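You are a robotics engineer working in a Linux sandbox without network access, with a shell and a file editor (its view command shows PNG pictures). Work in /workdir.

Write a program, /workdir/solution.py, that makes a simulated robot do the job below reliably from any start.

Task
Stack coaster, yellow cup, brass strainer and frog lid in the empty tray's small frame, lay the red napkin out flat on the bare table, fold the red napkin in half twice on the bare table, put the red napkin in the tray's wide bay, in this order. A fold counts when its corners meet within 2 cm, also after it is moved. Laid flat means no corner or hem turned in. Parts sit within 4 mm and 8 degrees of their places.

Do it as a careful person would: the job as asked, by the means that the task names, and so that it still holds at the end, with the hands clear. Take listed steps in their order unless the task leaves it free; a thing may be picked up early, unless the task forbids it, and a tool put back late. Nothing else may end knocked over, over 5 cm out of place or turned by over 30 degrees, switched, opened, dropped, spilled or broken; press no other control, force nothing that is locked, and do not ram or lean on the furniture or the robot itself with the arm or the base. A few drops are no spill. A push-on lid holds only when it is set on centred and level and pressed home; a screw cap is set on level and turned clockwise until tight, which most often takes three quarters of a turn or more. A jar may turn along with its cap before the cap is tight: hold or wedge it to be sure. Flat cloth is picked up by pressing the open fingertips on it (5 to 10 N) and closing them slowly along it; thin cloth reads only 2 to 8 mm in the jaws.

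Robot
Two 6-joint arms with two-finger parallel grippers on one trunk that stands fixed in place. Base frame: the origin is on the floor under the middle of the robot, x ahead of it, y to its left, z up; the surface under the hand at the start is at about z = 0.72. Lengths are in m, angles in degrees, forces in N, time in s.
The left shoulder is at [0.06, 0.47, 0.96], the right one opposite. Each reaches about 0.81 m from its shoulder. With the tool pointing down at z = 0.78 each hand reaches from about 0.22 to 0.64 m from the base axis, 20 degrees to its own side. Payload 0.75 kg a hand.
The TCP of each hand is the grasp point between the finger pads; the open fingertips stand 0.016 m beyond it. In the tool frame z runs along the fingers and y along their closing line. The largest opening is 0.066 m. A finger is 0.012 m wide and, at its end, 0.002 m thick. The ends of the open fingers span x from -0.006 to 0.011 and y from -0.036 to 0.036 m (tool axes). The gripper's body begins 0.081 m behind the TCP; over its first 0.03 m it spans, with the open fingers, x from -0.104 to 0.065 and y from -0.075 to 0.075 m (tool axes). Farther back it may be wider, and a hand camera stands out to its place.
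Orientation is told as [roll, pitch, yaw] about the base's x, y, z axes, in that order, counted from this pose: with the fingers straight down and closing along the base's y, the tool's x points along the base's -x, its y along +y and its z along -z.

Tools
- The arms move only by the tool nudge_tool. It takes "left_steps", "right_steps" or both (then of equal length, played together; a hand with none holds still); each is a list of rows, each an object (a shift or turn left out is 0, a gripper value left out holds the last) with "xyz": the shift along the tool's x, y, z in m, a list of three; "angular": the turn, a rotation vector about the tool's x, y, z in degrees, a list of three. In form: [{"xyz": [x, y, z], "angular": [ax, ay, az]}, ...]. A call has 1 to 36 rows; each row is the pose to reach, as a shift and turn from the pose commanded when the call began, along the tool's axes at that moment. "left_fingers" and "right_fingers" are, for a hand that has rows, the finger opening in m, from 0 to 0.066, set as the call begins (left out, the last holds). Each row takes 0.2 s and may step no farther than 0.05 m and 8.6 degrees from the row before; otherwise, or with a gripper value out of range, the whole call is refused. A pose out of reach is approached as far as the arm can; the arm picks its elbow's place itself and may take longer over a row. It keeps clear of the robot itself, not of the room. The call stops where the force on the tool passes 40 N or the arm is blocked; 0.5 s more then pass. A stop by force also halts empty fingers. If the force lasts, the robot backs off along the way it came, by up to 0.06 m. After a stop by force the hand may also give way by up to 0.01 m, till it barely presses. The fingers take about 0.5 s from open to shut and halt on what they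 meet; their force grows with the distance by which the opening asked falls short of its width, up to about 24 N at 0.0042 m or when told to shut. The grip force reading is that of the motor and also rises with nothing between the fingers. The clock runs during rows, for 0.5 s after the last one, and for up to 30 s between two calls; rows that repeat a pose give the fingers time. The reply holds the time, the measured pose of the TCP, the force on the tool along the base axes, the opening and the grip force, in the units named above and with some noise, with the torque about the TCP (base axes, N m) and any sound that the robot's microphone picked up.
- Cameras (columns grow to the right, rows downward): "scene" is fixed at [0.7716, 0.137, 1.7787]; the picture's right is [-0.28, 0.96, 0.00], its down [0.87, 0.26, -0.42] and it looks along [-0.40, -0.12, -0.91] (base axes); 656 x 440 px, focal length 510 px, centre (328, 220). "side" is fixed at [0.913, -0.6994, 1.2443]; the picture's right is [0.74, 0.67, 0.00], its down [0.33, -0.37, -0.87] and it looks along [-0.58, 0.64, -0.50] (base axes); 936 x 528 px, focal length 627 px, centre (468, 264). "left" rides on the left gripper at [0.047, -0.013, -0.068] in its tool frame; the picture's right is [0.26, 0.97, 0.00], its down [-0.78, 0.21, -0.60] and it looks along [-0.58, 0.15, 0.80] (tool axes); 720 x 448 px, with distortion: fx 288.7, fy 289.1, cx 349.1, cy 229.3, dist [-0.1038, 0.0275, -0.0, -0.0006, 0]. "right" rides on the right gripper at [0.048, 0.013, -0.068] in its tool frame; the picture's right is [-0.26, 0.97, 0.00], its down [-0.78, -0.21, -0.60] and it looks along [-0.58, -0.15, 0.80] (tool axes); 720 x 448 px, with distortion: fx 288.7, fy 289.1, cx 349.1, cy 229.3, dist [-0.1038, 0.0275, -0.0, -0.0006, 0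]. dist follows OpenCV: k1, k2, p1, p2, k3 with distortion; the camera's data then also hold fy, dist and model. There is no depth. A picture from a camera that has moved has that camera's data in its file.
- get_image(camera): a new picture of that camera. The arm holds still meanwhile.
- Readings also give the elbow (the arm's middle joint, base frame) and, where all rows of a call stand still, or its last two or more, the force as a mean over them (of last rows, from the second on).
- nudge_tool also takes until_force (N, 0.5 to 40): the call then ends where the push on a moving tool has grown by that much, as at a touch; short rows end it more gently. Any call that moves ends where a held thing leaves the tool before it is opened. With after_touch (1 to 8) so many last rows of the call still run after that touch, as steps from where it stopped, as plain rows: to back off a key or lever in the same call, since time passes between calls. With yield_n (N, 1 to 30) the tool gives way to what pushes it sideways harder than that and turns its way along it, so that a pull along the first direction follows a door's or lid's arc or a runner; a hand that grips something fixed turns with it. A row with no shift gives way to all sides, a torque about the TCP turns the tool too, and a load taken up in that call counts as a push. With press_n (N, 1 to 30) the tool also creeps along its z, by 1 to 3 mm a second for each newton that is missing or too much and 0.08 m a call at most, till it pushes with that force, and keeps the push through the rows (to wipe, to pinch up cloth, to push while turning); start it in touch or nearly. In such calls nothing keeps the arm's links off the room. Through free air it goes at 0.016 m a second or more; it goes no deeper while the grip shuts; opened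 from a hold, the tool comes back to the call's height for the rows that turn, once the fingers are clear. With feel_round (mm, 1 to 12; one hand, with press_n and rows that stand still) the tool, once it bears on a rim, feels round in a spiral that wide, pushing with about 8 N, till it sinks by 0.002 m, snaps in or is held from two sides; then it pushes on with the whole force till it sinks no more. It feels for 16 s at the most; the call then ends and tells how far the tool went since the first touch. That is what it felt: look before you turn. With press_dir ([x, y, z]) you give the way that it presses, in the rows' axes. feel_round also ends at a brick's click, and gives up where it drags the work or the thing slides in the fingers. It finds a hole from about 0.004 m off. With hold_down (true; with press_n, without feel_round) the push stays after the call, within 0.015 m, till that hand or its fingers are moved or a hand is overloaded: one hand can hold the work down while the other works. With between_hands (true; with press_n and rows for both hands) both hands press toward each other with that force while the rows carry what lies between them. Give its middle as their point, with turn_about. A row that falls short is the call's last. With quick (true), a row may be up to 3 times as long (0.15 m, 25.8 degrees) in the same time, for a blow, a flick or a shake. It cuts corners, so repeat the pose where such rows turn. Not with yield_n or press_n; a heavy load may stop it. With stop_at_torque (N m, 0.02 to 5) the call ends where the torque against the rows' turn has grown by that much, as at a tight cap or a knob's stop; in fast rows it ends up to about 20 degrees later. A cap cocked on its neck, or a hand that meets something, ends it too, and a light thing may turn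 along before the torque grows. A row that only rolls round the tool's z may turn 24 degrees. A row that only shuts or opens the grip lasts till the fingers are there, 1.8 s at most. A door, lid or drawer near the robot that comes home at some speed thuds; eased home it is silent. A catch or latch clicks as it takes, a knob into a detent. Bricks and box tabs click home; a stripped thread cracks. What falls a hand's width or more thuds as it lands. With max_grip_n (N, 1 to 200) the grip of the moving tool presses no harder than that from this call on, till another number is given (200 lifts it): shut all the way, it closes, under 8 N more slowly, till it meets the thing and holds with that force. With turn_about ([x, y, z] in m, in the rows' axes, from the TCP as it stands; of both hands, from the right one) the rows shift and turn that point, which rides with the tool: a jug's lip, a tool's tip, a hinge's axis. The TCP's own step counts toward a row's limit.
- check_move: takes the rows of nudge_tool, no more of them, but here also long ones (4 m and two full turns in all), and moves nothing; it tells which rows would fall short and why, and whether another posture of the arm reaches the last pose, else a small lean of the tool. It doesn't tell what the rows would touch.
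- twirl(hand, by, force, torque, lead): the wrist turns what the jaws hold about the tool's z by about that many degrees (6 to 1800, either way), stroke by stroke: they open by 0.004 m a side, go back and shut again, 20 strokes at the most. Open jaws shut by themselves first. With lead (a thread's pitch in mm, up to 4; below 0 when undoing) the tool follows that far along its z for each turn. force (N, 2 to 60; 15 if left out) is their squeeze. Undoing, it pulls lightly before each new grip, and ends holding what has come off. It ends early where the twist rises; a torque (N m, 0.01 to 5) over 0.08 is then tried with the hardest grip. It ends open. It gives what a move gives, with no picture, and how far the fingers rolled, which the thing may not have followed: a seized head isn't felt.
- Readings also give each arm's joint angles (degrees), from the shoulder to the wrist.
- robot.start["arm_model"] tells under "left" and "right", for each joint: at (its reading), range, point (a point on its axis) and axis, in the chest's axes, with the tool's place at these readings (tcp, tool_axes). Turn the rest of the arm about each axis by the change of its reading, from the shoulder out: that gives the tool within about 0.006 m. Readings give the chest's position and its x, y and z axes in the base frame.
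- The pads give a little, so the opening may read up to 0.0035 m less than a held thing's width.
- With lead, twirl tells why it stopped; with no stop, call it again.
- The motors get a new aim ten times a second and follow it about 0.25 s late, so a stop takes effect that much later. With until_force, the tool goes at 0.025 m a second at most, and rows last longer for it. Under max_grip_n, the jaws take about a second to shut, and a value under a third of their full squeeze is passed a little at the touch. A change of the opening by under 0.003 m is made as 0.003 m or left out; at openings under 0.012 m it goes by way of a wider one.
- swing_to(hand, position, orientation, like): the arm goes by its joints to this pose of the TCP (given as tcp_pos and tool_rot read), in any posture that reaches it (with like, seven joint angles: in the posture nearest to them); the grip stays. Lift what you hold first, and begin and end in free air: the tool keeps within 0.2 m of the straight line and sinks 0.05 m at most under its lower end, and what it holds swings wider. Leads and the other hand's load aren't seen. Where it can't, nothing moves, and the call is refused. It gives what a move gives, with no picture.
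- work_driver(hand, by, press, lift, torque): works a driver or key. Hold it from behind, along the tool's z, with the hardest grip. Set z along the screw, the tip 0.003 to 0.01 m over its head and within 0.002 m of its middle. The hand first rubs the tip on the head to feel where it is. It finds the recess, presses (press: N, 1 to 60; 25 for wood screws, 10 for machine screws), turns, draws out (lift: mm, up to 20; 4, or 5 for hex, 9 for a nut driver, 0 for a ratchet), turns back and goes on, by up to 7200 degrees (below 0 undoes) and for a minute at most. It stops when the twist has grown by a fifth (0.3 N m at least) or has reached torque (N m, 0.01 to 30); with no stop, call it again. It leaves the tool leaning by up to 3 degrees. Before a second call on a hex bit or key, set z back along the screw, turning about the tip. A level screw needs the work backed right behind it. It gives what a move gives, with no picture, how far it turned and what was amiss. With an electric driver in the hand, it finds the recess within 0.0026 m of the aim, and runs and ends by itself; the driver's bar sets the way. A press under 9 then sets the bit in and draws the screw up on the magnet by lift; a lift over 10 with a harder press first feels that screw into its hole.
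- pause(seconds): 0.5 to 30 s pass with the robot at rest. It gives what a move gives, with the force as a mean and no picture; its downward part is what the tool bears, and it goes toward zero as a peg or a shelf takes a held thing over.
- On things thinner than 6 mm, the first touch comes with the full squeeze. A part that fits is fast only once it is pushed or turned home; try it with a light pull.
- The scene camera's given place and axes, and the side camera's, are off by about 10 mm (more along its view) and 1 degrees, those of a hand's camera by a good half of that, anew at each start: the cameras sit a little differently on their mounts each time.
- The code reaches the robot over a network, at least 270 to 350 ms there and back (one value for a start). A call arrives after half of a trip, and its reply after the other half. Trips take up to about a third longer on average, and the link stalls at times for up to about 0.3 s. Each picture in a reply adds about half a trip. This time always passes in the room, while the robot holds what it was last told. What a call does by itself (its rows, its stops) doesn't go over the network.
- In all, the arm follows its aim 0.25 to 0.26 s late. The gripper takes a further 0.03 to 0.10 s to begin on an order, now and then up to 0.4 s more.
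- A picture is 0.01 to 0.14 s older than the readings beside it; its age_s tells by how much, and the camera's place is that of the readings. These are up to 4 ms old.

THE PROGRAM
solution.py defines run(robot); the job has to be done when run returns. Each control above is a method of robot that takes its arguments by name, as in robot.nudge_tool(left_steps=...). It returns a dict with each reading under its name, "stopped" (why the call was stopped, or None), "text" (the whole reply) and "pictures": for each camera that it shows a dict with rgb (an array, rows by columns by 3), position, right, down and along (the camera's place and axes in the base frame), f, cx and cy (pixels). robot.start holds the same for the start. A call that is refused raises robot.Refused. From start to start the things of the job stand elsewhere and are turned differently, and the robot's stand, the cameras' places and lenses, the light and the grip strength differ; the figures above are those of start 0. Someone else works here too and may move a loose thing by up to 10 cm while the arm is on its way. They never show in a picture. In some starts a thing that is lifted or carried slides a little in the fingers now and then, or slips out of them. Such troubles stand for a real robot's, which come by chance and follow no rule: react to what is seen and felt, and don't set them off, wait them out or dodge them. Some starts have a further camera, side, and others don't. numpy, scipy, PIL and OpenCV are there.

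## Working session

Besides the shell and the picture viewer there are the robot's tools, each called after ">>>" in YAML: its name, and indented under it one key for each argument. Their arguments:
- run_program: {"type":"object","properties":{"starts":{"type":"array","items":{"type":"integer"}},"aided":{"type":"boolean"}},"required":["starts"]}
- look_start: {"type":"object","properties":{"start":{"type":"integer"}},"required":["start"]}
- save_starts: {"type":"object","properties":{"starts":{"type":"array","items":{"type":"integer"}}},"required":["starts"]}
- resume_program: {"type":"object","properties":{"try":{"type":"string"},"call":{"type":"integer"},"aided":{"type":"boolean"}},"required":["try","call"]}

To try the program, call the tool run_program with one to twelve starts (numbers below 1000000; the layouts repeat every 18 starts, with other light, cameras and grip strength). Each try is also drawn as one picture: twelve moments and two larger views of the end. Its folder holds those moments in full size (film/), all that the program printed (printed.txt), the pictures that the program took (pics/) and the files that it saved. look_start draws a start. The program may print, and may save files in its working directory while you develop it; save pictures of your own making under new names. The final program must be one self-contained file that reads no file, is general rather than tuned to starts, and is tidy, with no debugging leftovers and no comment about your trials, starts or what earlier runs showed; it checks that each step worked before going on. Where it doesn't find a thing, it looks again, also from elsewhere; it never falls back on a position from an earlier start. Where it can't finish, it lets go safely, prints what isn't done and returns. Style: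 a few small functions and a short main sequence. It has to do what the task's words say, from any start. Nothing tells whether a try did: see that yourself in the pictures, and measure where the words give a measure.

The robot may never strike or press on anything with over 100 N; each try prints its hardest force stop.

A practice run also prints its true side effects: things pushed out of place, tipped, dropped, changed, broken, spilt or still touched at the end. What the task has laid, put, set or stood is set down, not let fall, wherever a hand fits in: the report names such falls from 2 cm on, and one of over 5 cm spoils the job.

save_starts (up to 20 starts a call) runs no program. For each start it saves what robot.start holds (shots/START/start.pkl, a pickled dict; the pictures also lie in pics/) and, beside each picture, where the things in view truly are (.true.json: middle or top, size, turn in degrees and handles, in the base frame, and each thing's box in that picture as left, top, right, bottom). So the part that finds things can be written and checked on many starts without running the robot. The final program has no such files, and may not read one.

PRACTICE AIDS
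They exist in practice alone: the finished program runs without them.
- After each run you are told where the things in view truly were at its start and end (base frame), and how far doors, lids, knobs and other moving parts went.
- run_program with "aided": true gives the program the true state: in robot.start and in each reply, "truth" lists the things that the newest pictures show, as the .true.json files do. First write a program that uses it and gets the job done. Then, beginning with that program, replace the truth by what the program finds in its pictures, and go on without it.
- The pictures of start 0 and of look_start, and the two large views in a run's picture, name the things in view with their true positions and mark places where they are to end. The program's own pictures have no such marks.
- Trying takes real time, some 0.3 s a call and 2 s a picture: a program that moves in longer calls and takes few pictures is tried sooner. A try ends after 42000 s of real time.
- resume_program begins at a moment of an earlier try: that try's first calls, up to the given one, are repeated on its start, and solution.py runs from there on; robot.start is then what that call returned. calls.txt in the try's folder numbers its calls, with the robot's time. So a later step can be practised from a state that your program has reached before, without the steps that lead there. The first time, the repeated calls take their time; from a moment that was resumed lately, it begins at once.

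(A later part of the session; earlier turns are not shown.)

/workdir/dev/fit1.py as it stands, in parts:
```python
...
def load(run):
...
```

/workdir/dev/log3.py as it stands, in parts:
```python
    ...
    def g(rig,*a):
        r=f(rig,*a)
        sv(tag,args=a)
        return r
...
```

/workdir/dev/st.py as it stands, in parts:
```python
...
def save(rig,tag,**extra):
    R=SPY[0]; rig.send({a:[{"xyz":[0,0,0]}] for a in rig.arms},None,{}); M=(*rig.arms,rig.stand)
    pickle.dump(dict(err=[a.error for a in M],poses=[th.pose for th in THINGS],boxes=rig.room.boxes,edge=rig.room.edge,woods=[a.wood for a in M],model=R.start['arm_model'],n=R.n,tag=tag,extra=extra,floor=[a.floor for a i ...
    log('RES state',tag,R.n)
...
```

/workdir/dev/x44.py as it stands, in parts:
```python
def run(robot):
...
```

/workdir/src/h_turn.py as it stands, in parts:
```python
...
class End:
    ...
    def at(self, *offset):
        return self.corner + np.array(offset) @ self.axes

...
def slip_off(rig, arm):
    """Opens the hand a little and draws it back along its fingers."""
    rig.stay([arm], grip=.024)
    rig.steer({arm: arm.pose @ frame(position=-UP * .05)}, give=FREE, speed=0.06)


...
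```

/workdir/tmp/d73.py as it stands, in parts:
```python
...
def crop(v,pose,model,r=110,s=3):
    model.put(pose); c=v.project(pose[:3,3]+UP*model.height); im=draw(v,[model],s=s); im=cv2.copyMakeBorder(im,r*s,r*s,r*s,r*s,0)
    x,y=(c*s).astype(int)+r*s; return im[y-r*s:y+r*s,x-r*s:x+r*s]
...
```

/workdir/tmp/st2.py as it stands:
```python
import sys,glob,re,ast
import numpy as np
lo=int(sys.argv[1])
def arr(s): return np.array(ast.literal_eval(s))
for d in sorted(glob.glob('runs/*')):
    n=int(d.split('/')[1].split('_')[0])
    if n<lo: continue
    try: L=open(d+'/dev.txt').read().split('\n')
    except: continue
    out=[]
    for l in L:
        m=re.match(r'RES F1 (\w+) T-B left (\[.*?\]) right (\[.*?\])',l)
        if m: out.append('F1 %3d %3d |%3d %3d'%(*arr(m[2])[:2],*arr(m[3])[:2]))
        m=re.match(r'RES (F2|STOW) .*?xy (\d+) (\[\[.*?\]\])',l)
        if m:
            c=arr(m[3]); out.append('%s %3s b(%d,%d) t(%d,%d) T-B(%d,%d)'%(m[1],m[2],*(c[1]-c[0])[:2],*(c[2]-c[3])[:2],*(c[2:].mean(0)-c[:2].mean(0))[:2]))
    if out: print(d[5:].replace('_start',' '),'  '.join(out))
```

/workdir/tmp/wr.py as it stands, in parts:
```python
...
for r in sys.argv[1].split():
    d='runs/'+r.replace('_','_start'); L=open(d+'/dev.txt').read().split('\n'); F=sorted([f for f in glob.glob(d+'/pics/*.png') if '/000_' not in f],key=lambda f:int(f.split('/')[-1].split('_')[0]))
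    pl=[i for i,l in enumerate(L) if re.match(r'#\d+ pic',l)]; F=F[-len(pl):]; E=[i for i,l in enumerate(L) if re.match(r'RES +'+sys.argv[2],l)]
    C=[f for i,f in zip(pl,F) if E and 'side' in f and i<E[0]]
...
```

```bash
cd /workdir && python3 tmp/st2.py 208 | cut -c1-130
```

```text
208 119 F1   5   4 |  2  10  F2  37 b(5,4) t(-10,-3) T-B(-5,-31)  STOW  58 b(3,2) t(-10,1) T-B(-31,44)
208 120 F1  28   0 |  0  -2  F2  96 b(18,-12) t(-81,-30) T-B(-42,-20)  STOW 251 b(-53,4) t(90,-33) T-B(-38,207)
209 86 F2  15 b(2,10) t(-3,2) T-B(-8,-7)  STOW  31 b(8,-1) t(7,-4) T-B(-15,19)
210 86 F2  17 b(5,9) t(-1,1) T-B(10,7)  STOW 180 b(-20,162) t(1,2) T-B(-41,92)
211 86 STOW  18 b(-1,9) t(2,6) T-B(15,-2)
212 86 F2  13 b(3,9) t(-12,5) T-B(-3,1)  STOW  17 b(-1,9) t(-8,10) T-B(-11,-2)
213 135 F1 -14  33 | 17  36  F2  42 b(-19,33) t(-12,-10) T-B(-21,9)  STOW  63 b(-61,17) t(-9,-4) T-B(25,28)
213 137 F1  -3  30 |  3  23  F2  35 b(-4,30) t(0,-15) T-B(22,6)  STOW  32 b(-18,27) t(6,-8) T-B(8,11)
213 138 F1  12   9 | 10  16  F2  17 b(12,7) t(-4,3) T-B(8,6)  STOW  10 b(7,8) t(2,2) T-B(1,0)
213 139 F1   7  11 | 10  12  F2 126 b(5,6) t(-126,3) T-B(-59,-4)  STOW 226 b(18,-141) t(-27,-48) T-B(-47,127)
213 143 F1   6   6 | 11  15  F2  12 b(7,8) t(-2,3) T-B(7,2)  STOW  14 b(-1,12) t(0,5) T-B(3,-6)
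214 132 F1 272  -9 |258   3
214 134 F1 274   0 |260  11
214 146 F1  -1  25 | 13  27  F2  36 b(-3,23) t(-5,-15) T-B(-1,-17)  STOW 247 b(29,30) t(3,-13) T-B(78,208)
215 157 F1  28  16 | 11  -5  F2  49 b(49,7) t(-4,15) T-B(17,-12)  STOW  42 b(27,24) t(-2,19) T-B(-23,-2)
215 158 F1  23  26 |  6  14  F2  33 b(25,22) t(-15,5) T-B(1,3)  STOW  28 b(24,15) t(-13,11) T-B(-7,3)
215 160 F1  36  12 |  2  -8  F2  39 b(37,10) t(-2,14) T-B(19,-2)  STOW  42 b(22,15) t(-5,20) T-B(22,-20)
215 161 F1   8   6 |  9  12  F2  17 b(9,4) t(-9,4) T-B(8,-2)  STOW  12 b(7,4) t(3,4) T-B(1,-8)
215 162 F1   7   7 |  6  12  F2   9 b(6,8) t(-8,2) T-B(-2,1)  STOW  13 b(1,9) t(-2,4) T-B(-5,-6)
215 163 F1   5   4 |  1   7  F2   7 b(5,5) t(-3,3) T-B(0,3)  STOW   9 b(0,8) t(1,6) T-B(-4,-2)
215 164 F1  23  20 |  0   9  F2  38 b(20,26) t(-7,5) T-B(8,19)  STOW  29 b(10,27) t(-2,6) T-B(0,12)
215 166 F1  24  14 |  6   9  F2  26 b(21,9) t(-19,8) T-B(-7,0)  STOW  25 b(14,10) t(-14,10) T-B(-12,-6)
215 173 F1  10   8 |  9  11  F2  12 b(7,10) t(2,3) T-B(4,2)  STOW  11 b(3,9) t(4,4) T-B(-1,-3)
216 175 F1   3  14 |  6  14  F2  19 b(2,13) t(-12,1) T-B(-11,-2)  STOW  33 b(-1,6) t(14,-13) T-B(-25,-10)
216 177 F1 -32  20 |  4  36  F2 142 b(-35,35) t(-95,-80) T-B(-25,-73)  STOW 232 b(-70,-145) t(-68,-90) T-B(74,65)
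216 178 F1  10  18 | 15  21  F2 273 b(2,20) t(6,79) T-B(35,-222)
216 179 F1 197 109 | -2   2  F2 230 b(169,157) t(-7,7) T-B(93,55)
216 180 F1   8   5 |  8   9  F2  25 b(6,6) t(-3,1) T-B(-19,11)  STOW 161 b(12,1) t(9,-6) T-B(-76,134)
216 181 F1   7   9 |  9  12  F2  15 b(7,8) t(5,3) T-B(-1,9)  STOW   8 b(5,7) t(1,7) T-B(1,-1)
216 182 F1 241  24 |265  16
216 184 F1  26  34 | 43  24  F2 102 b(37,29) t(34,88) T-B(-12,-32)  STOW 255 b(35,164) t(99,81) T-B(-11,126)
216 185 F1  24  19 |  6  14  F2  32 b(31,11) t(-3,-6) T-B(5,0)  STOW  22 b(16,12) t(15,-8) T-B(-1,-12)
217 186 F1   5   9 | 10  13  F2  24 b(8,1) t(-25,0) T-B(-5,-5)  STOW  23 b(3,1) t(-12,-8) T-B(-13,-6)
217 188 F1   1   0 |  7  14  F2  17 b(6,6) t(-17,2) T-B(0,0)  STOW  32 b(16,-2) t(-3,-4) T-B(-22,4)
217 189 F1 -11  21 |  6  24  F2  61 b(-14,17) t(-57,-24) T-B(-5,-33)  STOW  99 b(-26,12) t(-67,-60) T-B(-27,-43)
217 190 F1   5   7 |  6   9  F2  16 b(5,6) t(-4,2) T-B(11,-2)  STOW  19 b(4,3) t(-1,5) T-B(9,-15)
217 191 F1   3  17 | 15  25  F2  88 b(5,18) t(10,26) T-B(9,-66)  STOW 187 b(0,8) t(55,103) T-B(-14,-127)
217 193 F1   3  22 | 25  22  F2  32 b(4,18) t(7,-18) T-B(-18,7)  STOW 195 b(106,-20) t(57,129) T-B(18,113)
217 194 F1  13  12 |  7  16  F2  15 b(13,8) t(-2,2) T-B(-3,-4)  STOW  26 b(7,2) t(6,2) T-B(-17,-10)
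217 195 F1  -6  14 | 17  33  F2  25 b(-4,17) t(10,-11) T-B(-8,-11)  STOW 213 b(21,10) t(19,-19) T-B(46,193)
217 196 F1   2  15 |-18  38  F2  49 b(3,16) t(-30,-37) T-B(-8,-16)  STOW  56 b(-3,14) t(-33,-37) T-B(-16,-21)
218 198 F1 -16  17 |  6  16  F2  26 b(-8,16) t(-17,-1) T-B(-11,4)  STOW  45 b(-15,21) t(-13,2) T-B(-27,8)
218 200 F1   2   4 |  9  23  F2  22 b(-5,13) t(12,-17) T-B(10,3)  STOW  35 b(-5,14) t(9,-11) T-B(10,-18)
218 201 F1   1  36 | 27  46  F2  64 b(-2,36) t(11,-44) T-B(19,-20)  STOW  71 b(-19,69) t(2,-41) T-B(10,-7)
218 203 F1  10   8 |  7   9  F2  31 b(10,5) t(-30,8) T-B(-4,8)  STOW  18 b(4,3) t(-15,7) T-B(-8,-1)
218 204 F1  32  -4 | 15   6  F2  48 b(33,-2) t(-30,-2) T-B(-13,18)  STOW 109 b(-65,-13) t(-23,13) T-B(27,83)
218 209 F1   1   8 |  5  15  F2  29 b(1,9) t(-25,16) T-B(-5,2)  STOW 138 b(20,6) t(-10,19) T-B(-39,120)
218 210 F1   5   9 |  7  10  F2  23 b(6,3) t(-11,1) T-B(-4,-19)  STOW  38 b(2,-1) t(-6,1) T-B(-8,-37)
218 212 F1  61 -39 | -8 -45  F2  85 b(50,-67) t(-25,30) T-B(-26,7)  STOW 142 b(-16,28) t(-14,63) T-B(-2,95)
218 214 F1   4  11 | 10  14  F2  36 b(1,4) t(-30,10) T-B(10,-21)  STOW  32 b(0,1) t(-32,6) T-B(7,-15)
218 215 F1 -19  27 | 16  35  F2  29 b(-12,27) t(-9,-13) T-B(6,-4)  STOW  27 b(2,24) t(2,-20) T-B(-8,-4)
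219 216 F1   7   8 |  8  11  F2  10 b(7,8) t(-7,2) T-B(1,-1)  STOW  16 b(0,9) t(-2,4) T-B(-2,-9)
219 217 F1   1  10 |  2  13  F2  36 b(2,9) t(-35,12) T-B(-5,7)  STOW  15 b(3,7) t(-10,10) T-B(-1,6)
219 223 F1  38   9 | 12  33  F2  33 b(30,11) t(-3,-28) T-B(4,-11)  STOW 118 b(27,-10) t(3,-31) T-B(-72,61)
219 225 F1   4   5 |  6   6  F2  80 b(6,1) t(-44,68) T-B(-19,13)  STOW  46 b(-1,0) t(-20,42) T-B(-14,-2)
219 226 F1  10  22 | 30  30  F2  36 b(13,18) t(33,-7) T-B(-13,9)  STOW  36 b(4,19) t(29,-8) T-B(-19,1)
219 232 F1 -12  22 | -1  30  F2  33 b(-15,30) t(-10,-23) T-B(-7,5)  STOW  25 b(-3,12) t(2,-25) T-B(-12,1)
```

```bash
cd /workdir && for s in 216 226 232; do echo == $s; grep RES runs/219_start$s/dev.txt | sed -n '/RES  spread/,/RES F1/p' | grep -v -E "overview|state" | cut -c1-230; done; cat tmp/st3.py; grep -n "def h_\(stage\|trial\|hang\|down\|before\|land\)" -A7 dev/log3.py | cut -c1-330
```

```text
== 216
RES  spread [267. 255. 273. 276.] [388. 368.] [4, 26, 11, 3] (0.93, 0.746) 0.121 [0.0016, 0.0014]
RES  release hd-44 t14>139 [14] [15, -3, -18] [257. 246. 272. 276.] [387. 354.]
RES laid [1, 2, 3, 0] [267, 268, 273, 276] [378, 389] [10, 6, 3, 4] (0.95, 0.73)
RES  grips [ 5 15] [0, 247]
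RES  before [-131, 136, -134, 139]
RES   land l [1, 0, 1] -0.0
RES   land r [-1, 0, 4] -0.2
RES   st [[1, 0], [-1, 0]]
RES   st [[1, -1], [-1, 0]]
RES   st [[0, -1], [0, 0]]
RES  tilts [0.2, -0.0, -0.0, -0.1] [-0.4, -0.2, -0.2, -0.3]
RES pinch [1.9, 1.8] hand [-1, 0] moved [11, -14, 14, -13] now [-118, 124, -121, 125]
RES  trial [0.0019, 0.0018]
RES  hang T-B [[27, 9], [36, 6]] y [15, 24, -9, -3] x [-6, 21, -16, 20] z [28, 30, 27, 30] [244]
RES  down [0.33  0.028] [[7, 8], [7, 11]] [243] ['hd-91 t36>-9', 'hd-269 t37>21'] [0.0019, 0.0018]
RES F1 True T-B left [7, 8, 3] right [8, 11, 5]
== 226
RES  spread [244. 261. 255. 272.] [373. 357.] [5, 13, 11, 3] (0.87, 0.748) 0.121 [0.0021, 0.0016]
RES  release hd-45 t14>139 [11] [22, -1, -7] [239. 256. 254. 270.] [372. 349.]
RES laid [1, 2, 3, 0] [257, 269, 259, 270] [364, 381] [2, 1, 3, 5] (0.92, 0.739)
RES  grips [ 0 15] [0, 246]
RES  before [-125, 131, -126, 132]
RES   land l [-1, -1, 3] -0.0
RES   land r [2, 0, 2] 0.2
RES   st [[-1, -1], [2, 0]]
RES   st [[-1, -2], [2, -1]]
RES   st [[-1, -2], [2, -1]]
RES  tilts [0.4, -0.0, -0.0, 0.3] [-0.2, 0.2, 0.0, -0.1]
RES pinch [1.8, 0.0] hand [-2, 0] moved [6, -15, -5, -9] now [-117, 119, -131, 123]
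RES  grips [-5 15] [0, 249]
RES  before [-132, 135, -123, 132]
RES   land l [1, -2, 3] -0.2
RES   land r [1, 0, 3] -0.0
RES   st [[1, -2], [1, 0]]
RES   st [[1, -1], [1, -1]]
RES   st [[0, -1], [1, -1]]
RES  tilts [0.6, -0.2, -0.1, 0.0] [-0.3, -0.0, -0.2, -0.1]
RES pinch [2.1, 1.8] hand [0, 0] moved [12, -16, 14, -1] now [-120, 118, -109, 131]
RES  trial [0.0021, 0.0018]
RES  hang T-B [[13, 22], [13, 30]] y [-3, 19, -23, 7] x [1, 14, -4, 9] z [36, 36, 45, 19] [256]
RES  down [ 0.317 -0.074] [[13, 20], [30, 27]] [255] ['hd-91 t36>7', 'hd-269 t15>66'] [0.0021, 0.0018]
RES F1 True T-B left [10, 22, 3] right [30, 30, -2]
== 232
RES  spread [267. 258. 271. 270.] [390. 364.] [8, 22, 14, 4] (0.91, 0.742) 0.121 [0.0015, 0.0015]
RES  release hd-44 t14>139 [18] [19, -5, -13] [262. 251. 270. 271.] [390. 355.]
RES laid [1, 2, 3, 0] [272, 268, 272, 271] [375, 390] [6, 9, 4, 8] (0.95, 0.732)
RES  grips [ 5 15] [0, 249]
RES  before [-135, 137, -132, 140]
RES   land l [-1, 2, 0] 0.3
RES   land l [0, 0, 1] -0.1
RES   land r [1, -1, 2] -0.3
RES   st [[0, 1], [1, -1]]
RES   st [[-1, 2], [1, -2]]
RES   st [[-1, 2], [1, -1]]
RES  tilts [0.0, -0.2, 0.1, 0.1] [0.2, -0.3, -0.4, -0.2]
RES pinch [1.5, 1.9] hand [1, 1] moved [14, -35, 13, -18] now [-122, 101, -119, 121]
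RES  trial [0.0015, 0.0019]
RES  hang T-B [[27, 29], [26, 32]] y [5, 34, -26, 6] x [-20, 7, 3, 29] z [20, 42, 27, 38] [243]
RES  down [ 0.317 -0.027] [[-10, 27], [-1, 30]] [244] ['hd-93 t34>-2', 'hd-269 t16>52'] [0.0015, 0.0015]
RES F1 True T-B left [-12, 22, 4] right [-1, 30, 5]
import sys,glob,re,ast
import numpy as np
lo=int(sys.argv[1])
def arrs(l): return [np.array(ast.literal_eval(s)) for s in re.findall(r'\[\[.*?\]\]|\[[-\d., e]+\]',l)]
print('run   inhand x  bite ear | bottom x y (mean; far axes) | hand-bottom x y z | top-bottom x: held, opened, wiped | tip x opened, wiped | final y')
for d in sorted(glob.glob('runs/*')):
    n=int(d.split('/')[1].split('_')[0])
    if n<lo: continue
    try: L=open(d+'/dev.txt').read().split('\n')
    except: continue
    k=[i for i,l in enumerate(L) if l.startswith('RES F2')]
    if not k: continue
    L=L[:k[0]]; g=lambda e:[l for l in L if re.match('RES +'+e,l)]
    try:
        t=arrs(g('taken')[-1]); f=arrs(g('far')[-1]); o1,o2=[arrs(l) for l in g('off')[-2:]]
    except Exception as e: continue
    b=f[1][:2].mean(0); h=f[2][1]-b
    print('%-8s %4d %4d  %3d %3d | %3d %3d | %3d %3d %3d | %4d %4d %4d | %3d %3d | %3d'%(d[5:].replace('_start',' '),*t[1][:,0],t[2][1],t[2][3],-b[1],b[0],-h[1],h[0],f[2][1][2],-(f[1][2:].mean(0)-b)[1],o1[1][2:,0].mean(),o2[1][2:,0].mean(),o1[2][0],o2[2][0],o2[1][2:,1].mean()),t[1][:,2],'span',t[2][2],(f[2][0]-f[2][1]),re.findall(r"'(.*?)'",g('far')[-1]))
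```

```bash
cd /workdir && cat > tmp/st4.py <<'E'
import sys,glob,re,ast
import numpy as np
lo=int(sys.argv[1])
def arrs(l): return [np.array(ast.literal_eval(s)) for s in re.findall(r'\[\[.*?\]\]|\[[-\d., e]+\]',l)]
f=lambda a,w=3:' '.join('%*d'%(w,x) for x in np.ravel(a))
print('run | sides l r | leans | before | lands | n | width | moved | hang z | span | F1')
R=[]
for d in sorted(glob.glob('runs/*')):
    n=int(d.split('/')[1].split('_')[0])
    if n<lo: continue
    try: L=open(d+'/dev.txt').read().split('\n')
    except: continue
    k=[i for i,l in enumerate(L) if l.startswith('RES F1')]
    if not k: continue
    L=L[:k[0]+1]; g=lambda e:[l for l in L if re.match('RES +'+e,l)]
    try:
        la=arrs(g('laid')[-1]); p=arrs(g('pinch ')[0]); h=arrs(g('hang')[-1]); F=arrs(g('F1')[0]); b=arrs(g('before')[0])[0]
        i0=[i for i,l in enumerate(L) if l.startswith('RES pinch ')][0]
        ld=''.join(l.split()[2] for l in L[:i0] if re.match('RES +land',l))
        e=max(np.hypot(*F[0][:2]),np.hypot(*F[1][:2]))
        R.append((e,'%-7s %s|%s|%s|%-6s %d %s|%s|%s|%s|%s %s'%(d[5:].replace('_start',' '),f(la[1][[0,2]]),f([int(x) for x in re.findall(r'-?\d+',g('grips')[0])[:2]]),f(abs(b)),ld,len(g('pinch ')),f(p[0]*10,2),f(p[2]),f(h[3],2),f(h[4]),f(F[0][:2]),f(F[1][:2]))))
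    except Exception as e: pass
for e,r in sorted(R): print(r)
E
python3 tmp/st4.py 215
```

```text
run | sides l r | leans | before | lands | n | width | moved | hang z | span | F1
219 225 267 271|  0  15|131 136 133 139|lr     1 19 17| 12 -14  13 -12|32 35 27 27|246|  4   5   6   6
217 190 266 269|  5  15|132 134 136 132|lr     1 18 18|  9 -15  12 -11|32 35 27 30|245|  5   7   6   9
216 180 268 270|  5  15|130 137 132 138|lr     1 19 19| 13 -14  13 -11|30 30 31 28|248|  8   5   8   9
218 210 274 269|  5  30|135 138 128 141|lr     1 20 17| 14 -17  14 -13|28 30 31 38|243|  5   9   7  10
218 203 263 270| 15  15|130 132 135 135|lrrr   1 20 17| 10 -13  15 -14|29 30 29 31|243| 10   8   7   9
219 217 269 274|-15  15|133 135 139 135|lr     1 16 19|  8 -14  14 -15|27 32 31 35|256|  1  10   2  13
219 216 267 273|  5  15|131 136 134 139|lr     1 19 18| 11 -14  14 -13|28 30 27 30|244|  7   8   8  11
216 181 266 263|-10  15|132 134 131 132|lrr    1 16 19| 12 -13   9 -10|31 31 30 31|261|  7   9   9  12
216 175 269 266| 15  15|130 138 126 140|rll    1 18 18| 18 -16   8 -12|29 27 33 34|244|  3  14   6  14
217 188 270 264| 10  15|135 135 130 134|lr     1 20 20| 16 -12   6 -14|36 45 31 36|240|  1   0   7  14
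218 209 271 268|-15  20|134 137 130 137|lr     1 24 31| 14 -14  11 -15|30 30 37 32|252|  1   8   5  15
217 186 266 271| 15  15|131 135 134 136|lr     1 19 19| 10 -13  16  -8|28 29 30 35|241|  5   9  10  13
218 214 270 274| 15  15|135 135 135 139|llllr  1 17 17| 11 -15  16 -13|31 36 25 28|236|  4  11  10  14
217 194 266 271| 15  15|129 136 131 139|llr    1 18 16| 11 -14  14 -15|30 27 35 36|239| 13  12   7  16
218 198 271 272|  5  15|133 137 134 138|llllr  1 19 19| 11 -56  15 -13|29 52 27 28|243|-16  17   6  16
218 200 267 270| 15  15|131 135 133 137|lr     1 23 19| 13 -14  13 -14|33 37 45 52|236|  2   4   9  23
217 189 266 272|  5  15|130 135 130 142|lrrr   1 21 17| 15 -14  15 -13|22 49 25 31|243|-11  21   6  24
216 178 277 267| 15  15|136 139 127 140|rrrrl  1 22 17| 18 -15  16 -14|34 37 36 25|237| 10  18  15  21
217 191 267 269|-10  15|132 135 130 138|llr    1 26 18| 11 -13  11 -11|28 29 37 30|259|  3  17  15  25
219 232 272 272|  5  15|135 137 132 140|llr    1 15 19| 14 -35  13 -18|20 42 27 38|243|-12  22  -1  30
216 185 265 250| 15  15|129 136 127 123|lr     1 18 16| 21 -22   3 -16|42 45 46 49|232| 24  19   6  14
218 204 266 270| 15  15|130 135 133 135|lr     3 18 48| 10 -27  16 -10|42 16 41 39|241| 32  -4  15   6
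217 193 267 264|  5  15|132 134 127 137|llr    1 18 15| 14 -13  12  -8|27 29 35 25|249|  3  22  25  22
217 195 266 266|-10  15|130 135 131 136|lllr   1 18 18| 10 -13  24 -15|32 34 49 33|253| -6  14  17  33
216 177 276 267| 10  15|137 138 128 138|rll    1 22 17| 20 -22   8 -13|31 77 30 31|231|-32  20   4  36
218 215 267 269| 15  15|131 135 129 139|lrr    1 26 21| 14 -11  10 -14|37 63 37 27|236|-19  27  16  35
219 223 271 249|-20  20|134 136 130 116|lr     2 22  0| 19 -27  -8  -9|42 21 44 40|250| 38   9  12  33
217 196 274 248| 15  15|136 136 129 115|lr     1 20 65| 14 -12  11 -19|28 32 32 43|237|  2  15 -18  38
219 226 257 259|  0  15|125 131 126 132|lr     2 18  0|  6 -15  -5  -9|36 36 45 19|256| 10  22  30  30
216 184 234 267| 10  15|104 130 132 134|rl     3  0 18|-16   7  19 -17|57 50 44 17|234| 26  34  43  24
218 201 268 259|-10  15|134 133 134 124|lr     2 83 25| 15 -16  17 -10|46 44 70 50|244|  1  36  27  46
218 212 263 271| 15  15|126 136 134 138|rlll   1 15 17| 12 -15  33 -15|64 28 31 48|241| 61 -39  -8 -45
216 179 257 270| 15  15|119 137 129 140|llr    1 73 20| 14 -11  10 -14| 1  3 44 45|244|197 109  -2   2
```

```bash
cd /workdir && for r in 217_start189 216_start177 218_start198 218_start215 219_start232 217_start193; do echo == $r; sed -n '/RES  before/,/RES F1/p' runs/$r/dev.txt | grep -E "pic|RES (pinch| trial| hang| down| before)" | cut -c1-34 | tr '\n' ';'; echo; done; grep -n "pics" dev/log3.py | cut -c1-260 | head -20
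```

```text
== 217_start189
RES  before [-130, 135, -130, 142];#338 pic {'camera': 'side'};RES pinch [2.1, 1.7] hand [1, 2] m;#339 pic {'camera': 'scene'};#343 pic {'camera': 'side'};#344 pic {'camera': 'left'};RES  hang T-B [[5, 25], [1, 18]] y;#346 pic {'camera': 'side'};RES  down [ 0.317 -0.078] [[-11, 2;#351 pic {'camera': 'scene'};#352 pic {'camera': 'side'};
== 216_start177
RES  before [-137, 138, -128, 138];#215 pic {'camera': 'side'};RES pinch [2.2, 1.7] hand [2, 0] m;#216 pic {'camera': 'scene'};#220 pic {'camera': 'side'};#221 pic {'camera': 'left'};RES  hang T-B [[18, 38], [33, 24]];RES  down [0.331 0.075] [240] ['hd;#227 pic {'camera': 'scene'};#228 pic {'camera': 'side'};
== 218_start198
RES  before [-133, 137, -134, 138];#243 pic {'camera': 'side'};RES pinch [1.9, 1.9] hand [-2, 2] ;#244 pic {'camera': 'scene'};#248 pic {'camera': 'side'};#249 pic {'camera': 'left'};RES  hang T-B [[28, 20], [12, 15]];#251 pic {'camera': 'side'};RES  down [0.33  0.027] [[-16, 18];#256 pic {'camera': 'scene'};#257 pic {'camera': 'side'};
== 218_start215
RES  before [-131, 135, -129, 139];#218 pic {'camera': 'side'};RES pinch [2.6, 2.1] hand [1, 1] m;#219 pic {'camera': 'scene'};#223 pic {'camera': 'side'};#224 pic {'camera': 'left'};RES  hang T-B [[31, 31], [3, 43]] ;#226 pic {'camera': 'side'};RES  down [0.33  0.026] [[-18, 28];#231 pic {'camera': 'scene'};#232 pic {'camera': 'side'};
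== 219_start232
RES  before [-135, 137, -132, 140];#231 pic {'camera': 'side'};RES pinch [1.5, 1.9] hand [1, 1] m;RES  trial [0.0015, 0.0019];#235 pic {'camera': 'side'};#236 pic {'camera': 'left'};RES  hang T-B [[27, 29], [26, 32]];#238 pic {'camera': 'side'};RES  down [ 0.317 -0.027] [[-10, 2;#243 pic {'camera': 'scene'};#244 pic {'camera': 'side'};
== 217_start193
RES  before [-132, 134, -127, 137];#309 pic {'camera': 'side'};RES pinch [1.8, 1.5] hand [1, 2] m;#310 pic {'camera': 'scene'};#314 pic {'camera': 'side'};#315 pic {'camera': 'left'};RES  hang T-B [[18, 19], [15, 21]];#317 pic {'camera': 'side'};RES  down [0.33 0.12] [[3, 22], [2;#322 pic {'camera': 'scene'};#323 pic {'camera': 'side'};
54:def pics(rig,*arms):
55:    if P.get('pics',1):
65:    if n=='closing': HAS.setdefault('cl',[]).append((mm(a[0].tip-TRAY.place),mtilt(a[0]))); pics(rig,a[0])
70:    if n=='slide': end,B=a; c=O4(tc()); log('RES  slide',show(B.pose),jj(B),EU(end,lowtip(B)-end.corner),EU(end,c[held_idx(end)]-end.corner)); pics(rig,B)
76:        if P.get('pics',1): SPY[0].get_image(camera='scene')
78:        end,r=a; B=rig.arms[::end.side][1]; c=O4(tc()); pics(rig,B); log('RES  taken',r,[x.width for x in rig.arms],[inhand(B,p) for p in c[2 if end.side>0 else 0:]],r and mm([*end.bite[:2],end.span,end.ear]))
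```

```bash
cd /workdir && cat > tmp/mm2.py <<'E'
import sys,json,glob,re
from PIL import Image,ImageDraw
import numpy as np
# mm2.py cols 'RUN:call[@x,y,z,r]' ... : pictures by call number of dev.txt
cols=int(sys.argv[1]); T=sys.argv[2:]; w=1500//cols; h=w*448//720; W=Image.new('RGB',(w*cols,h*((len(T)+cols-1)//cols))); at=None
for i,t in enumerate(T):
    n,*a=t.split('@')
    if ':' in n: run,n=n.split(':'); d='runs/'+run.replace('_','_start')
    L=[l.split()[0][1:] for l in open(d+'/dev.txt') if re.match(r'#\d+ pic',l)]; F=sorted([f for f in glob.glob(d+'/pics/*.png') if '/000_' not in f],key=lambda f:int(f.split('/')[-1].split('_')[0]))[-len(L):]
    f=F[L.index(n)]; m=Image.open(f).convert('RGB')
    if a: at=eval(a[0])
    if at and ('side' in f or 'scene' in f):
        c=json.load(open(f[:-4]+'.json')); p=np.array(at[:3])-c['position']; u=c['cx']+c['f']*(p@c['right'])/(p@c['along']); v=c['cy']+c['f']*(p@c['down'])/(p@c['along']); r=(at[3] if len(at)>3 else .17)*c['f']/(p@c['along'])
        m=m.crop((int(u-r),int(v-r*.62),int(u+r),int(v+r*.62)))
    m=Image.fromarray(((np.asarray(m.resize((w,h),Image.LANCZOS))/255.)**.9*255).astype('uint8')); ImageDraw.Draw(m).text((3,3),run+':'+n,fill=(0,255,0)); W.paste(m,(i%cols*w,i//cols*h))
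W.save('tmp/v.png')
E
python3 tmp/mm2.py 3 '217_189:338@.43,-.1,.75,.22' '343@.52,-.07,.8,.22' '346@.4,-.07,.74,.22' '218_198:243@.43,0,.75,.22' '248@.53,.03,.8,.22' '251@.4,.03,.74,.22' '218_215:218@.43,0,.75,.22' '223@.53,.03,.8,.22' '226@.4,.03,.74,.22' '219_232:231@.43,-.06,.75,.22' '235@.52,-.03,.8,.22' '238@.4,-.03,.74,.22'
```

```text
(no output)
```

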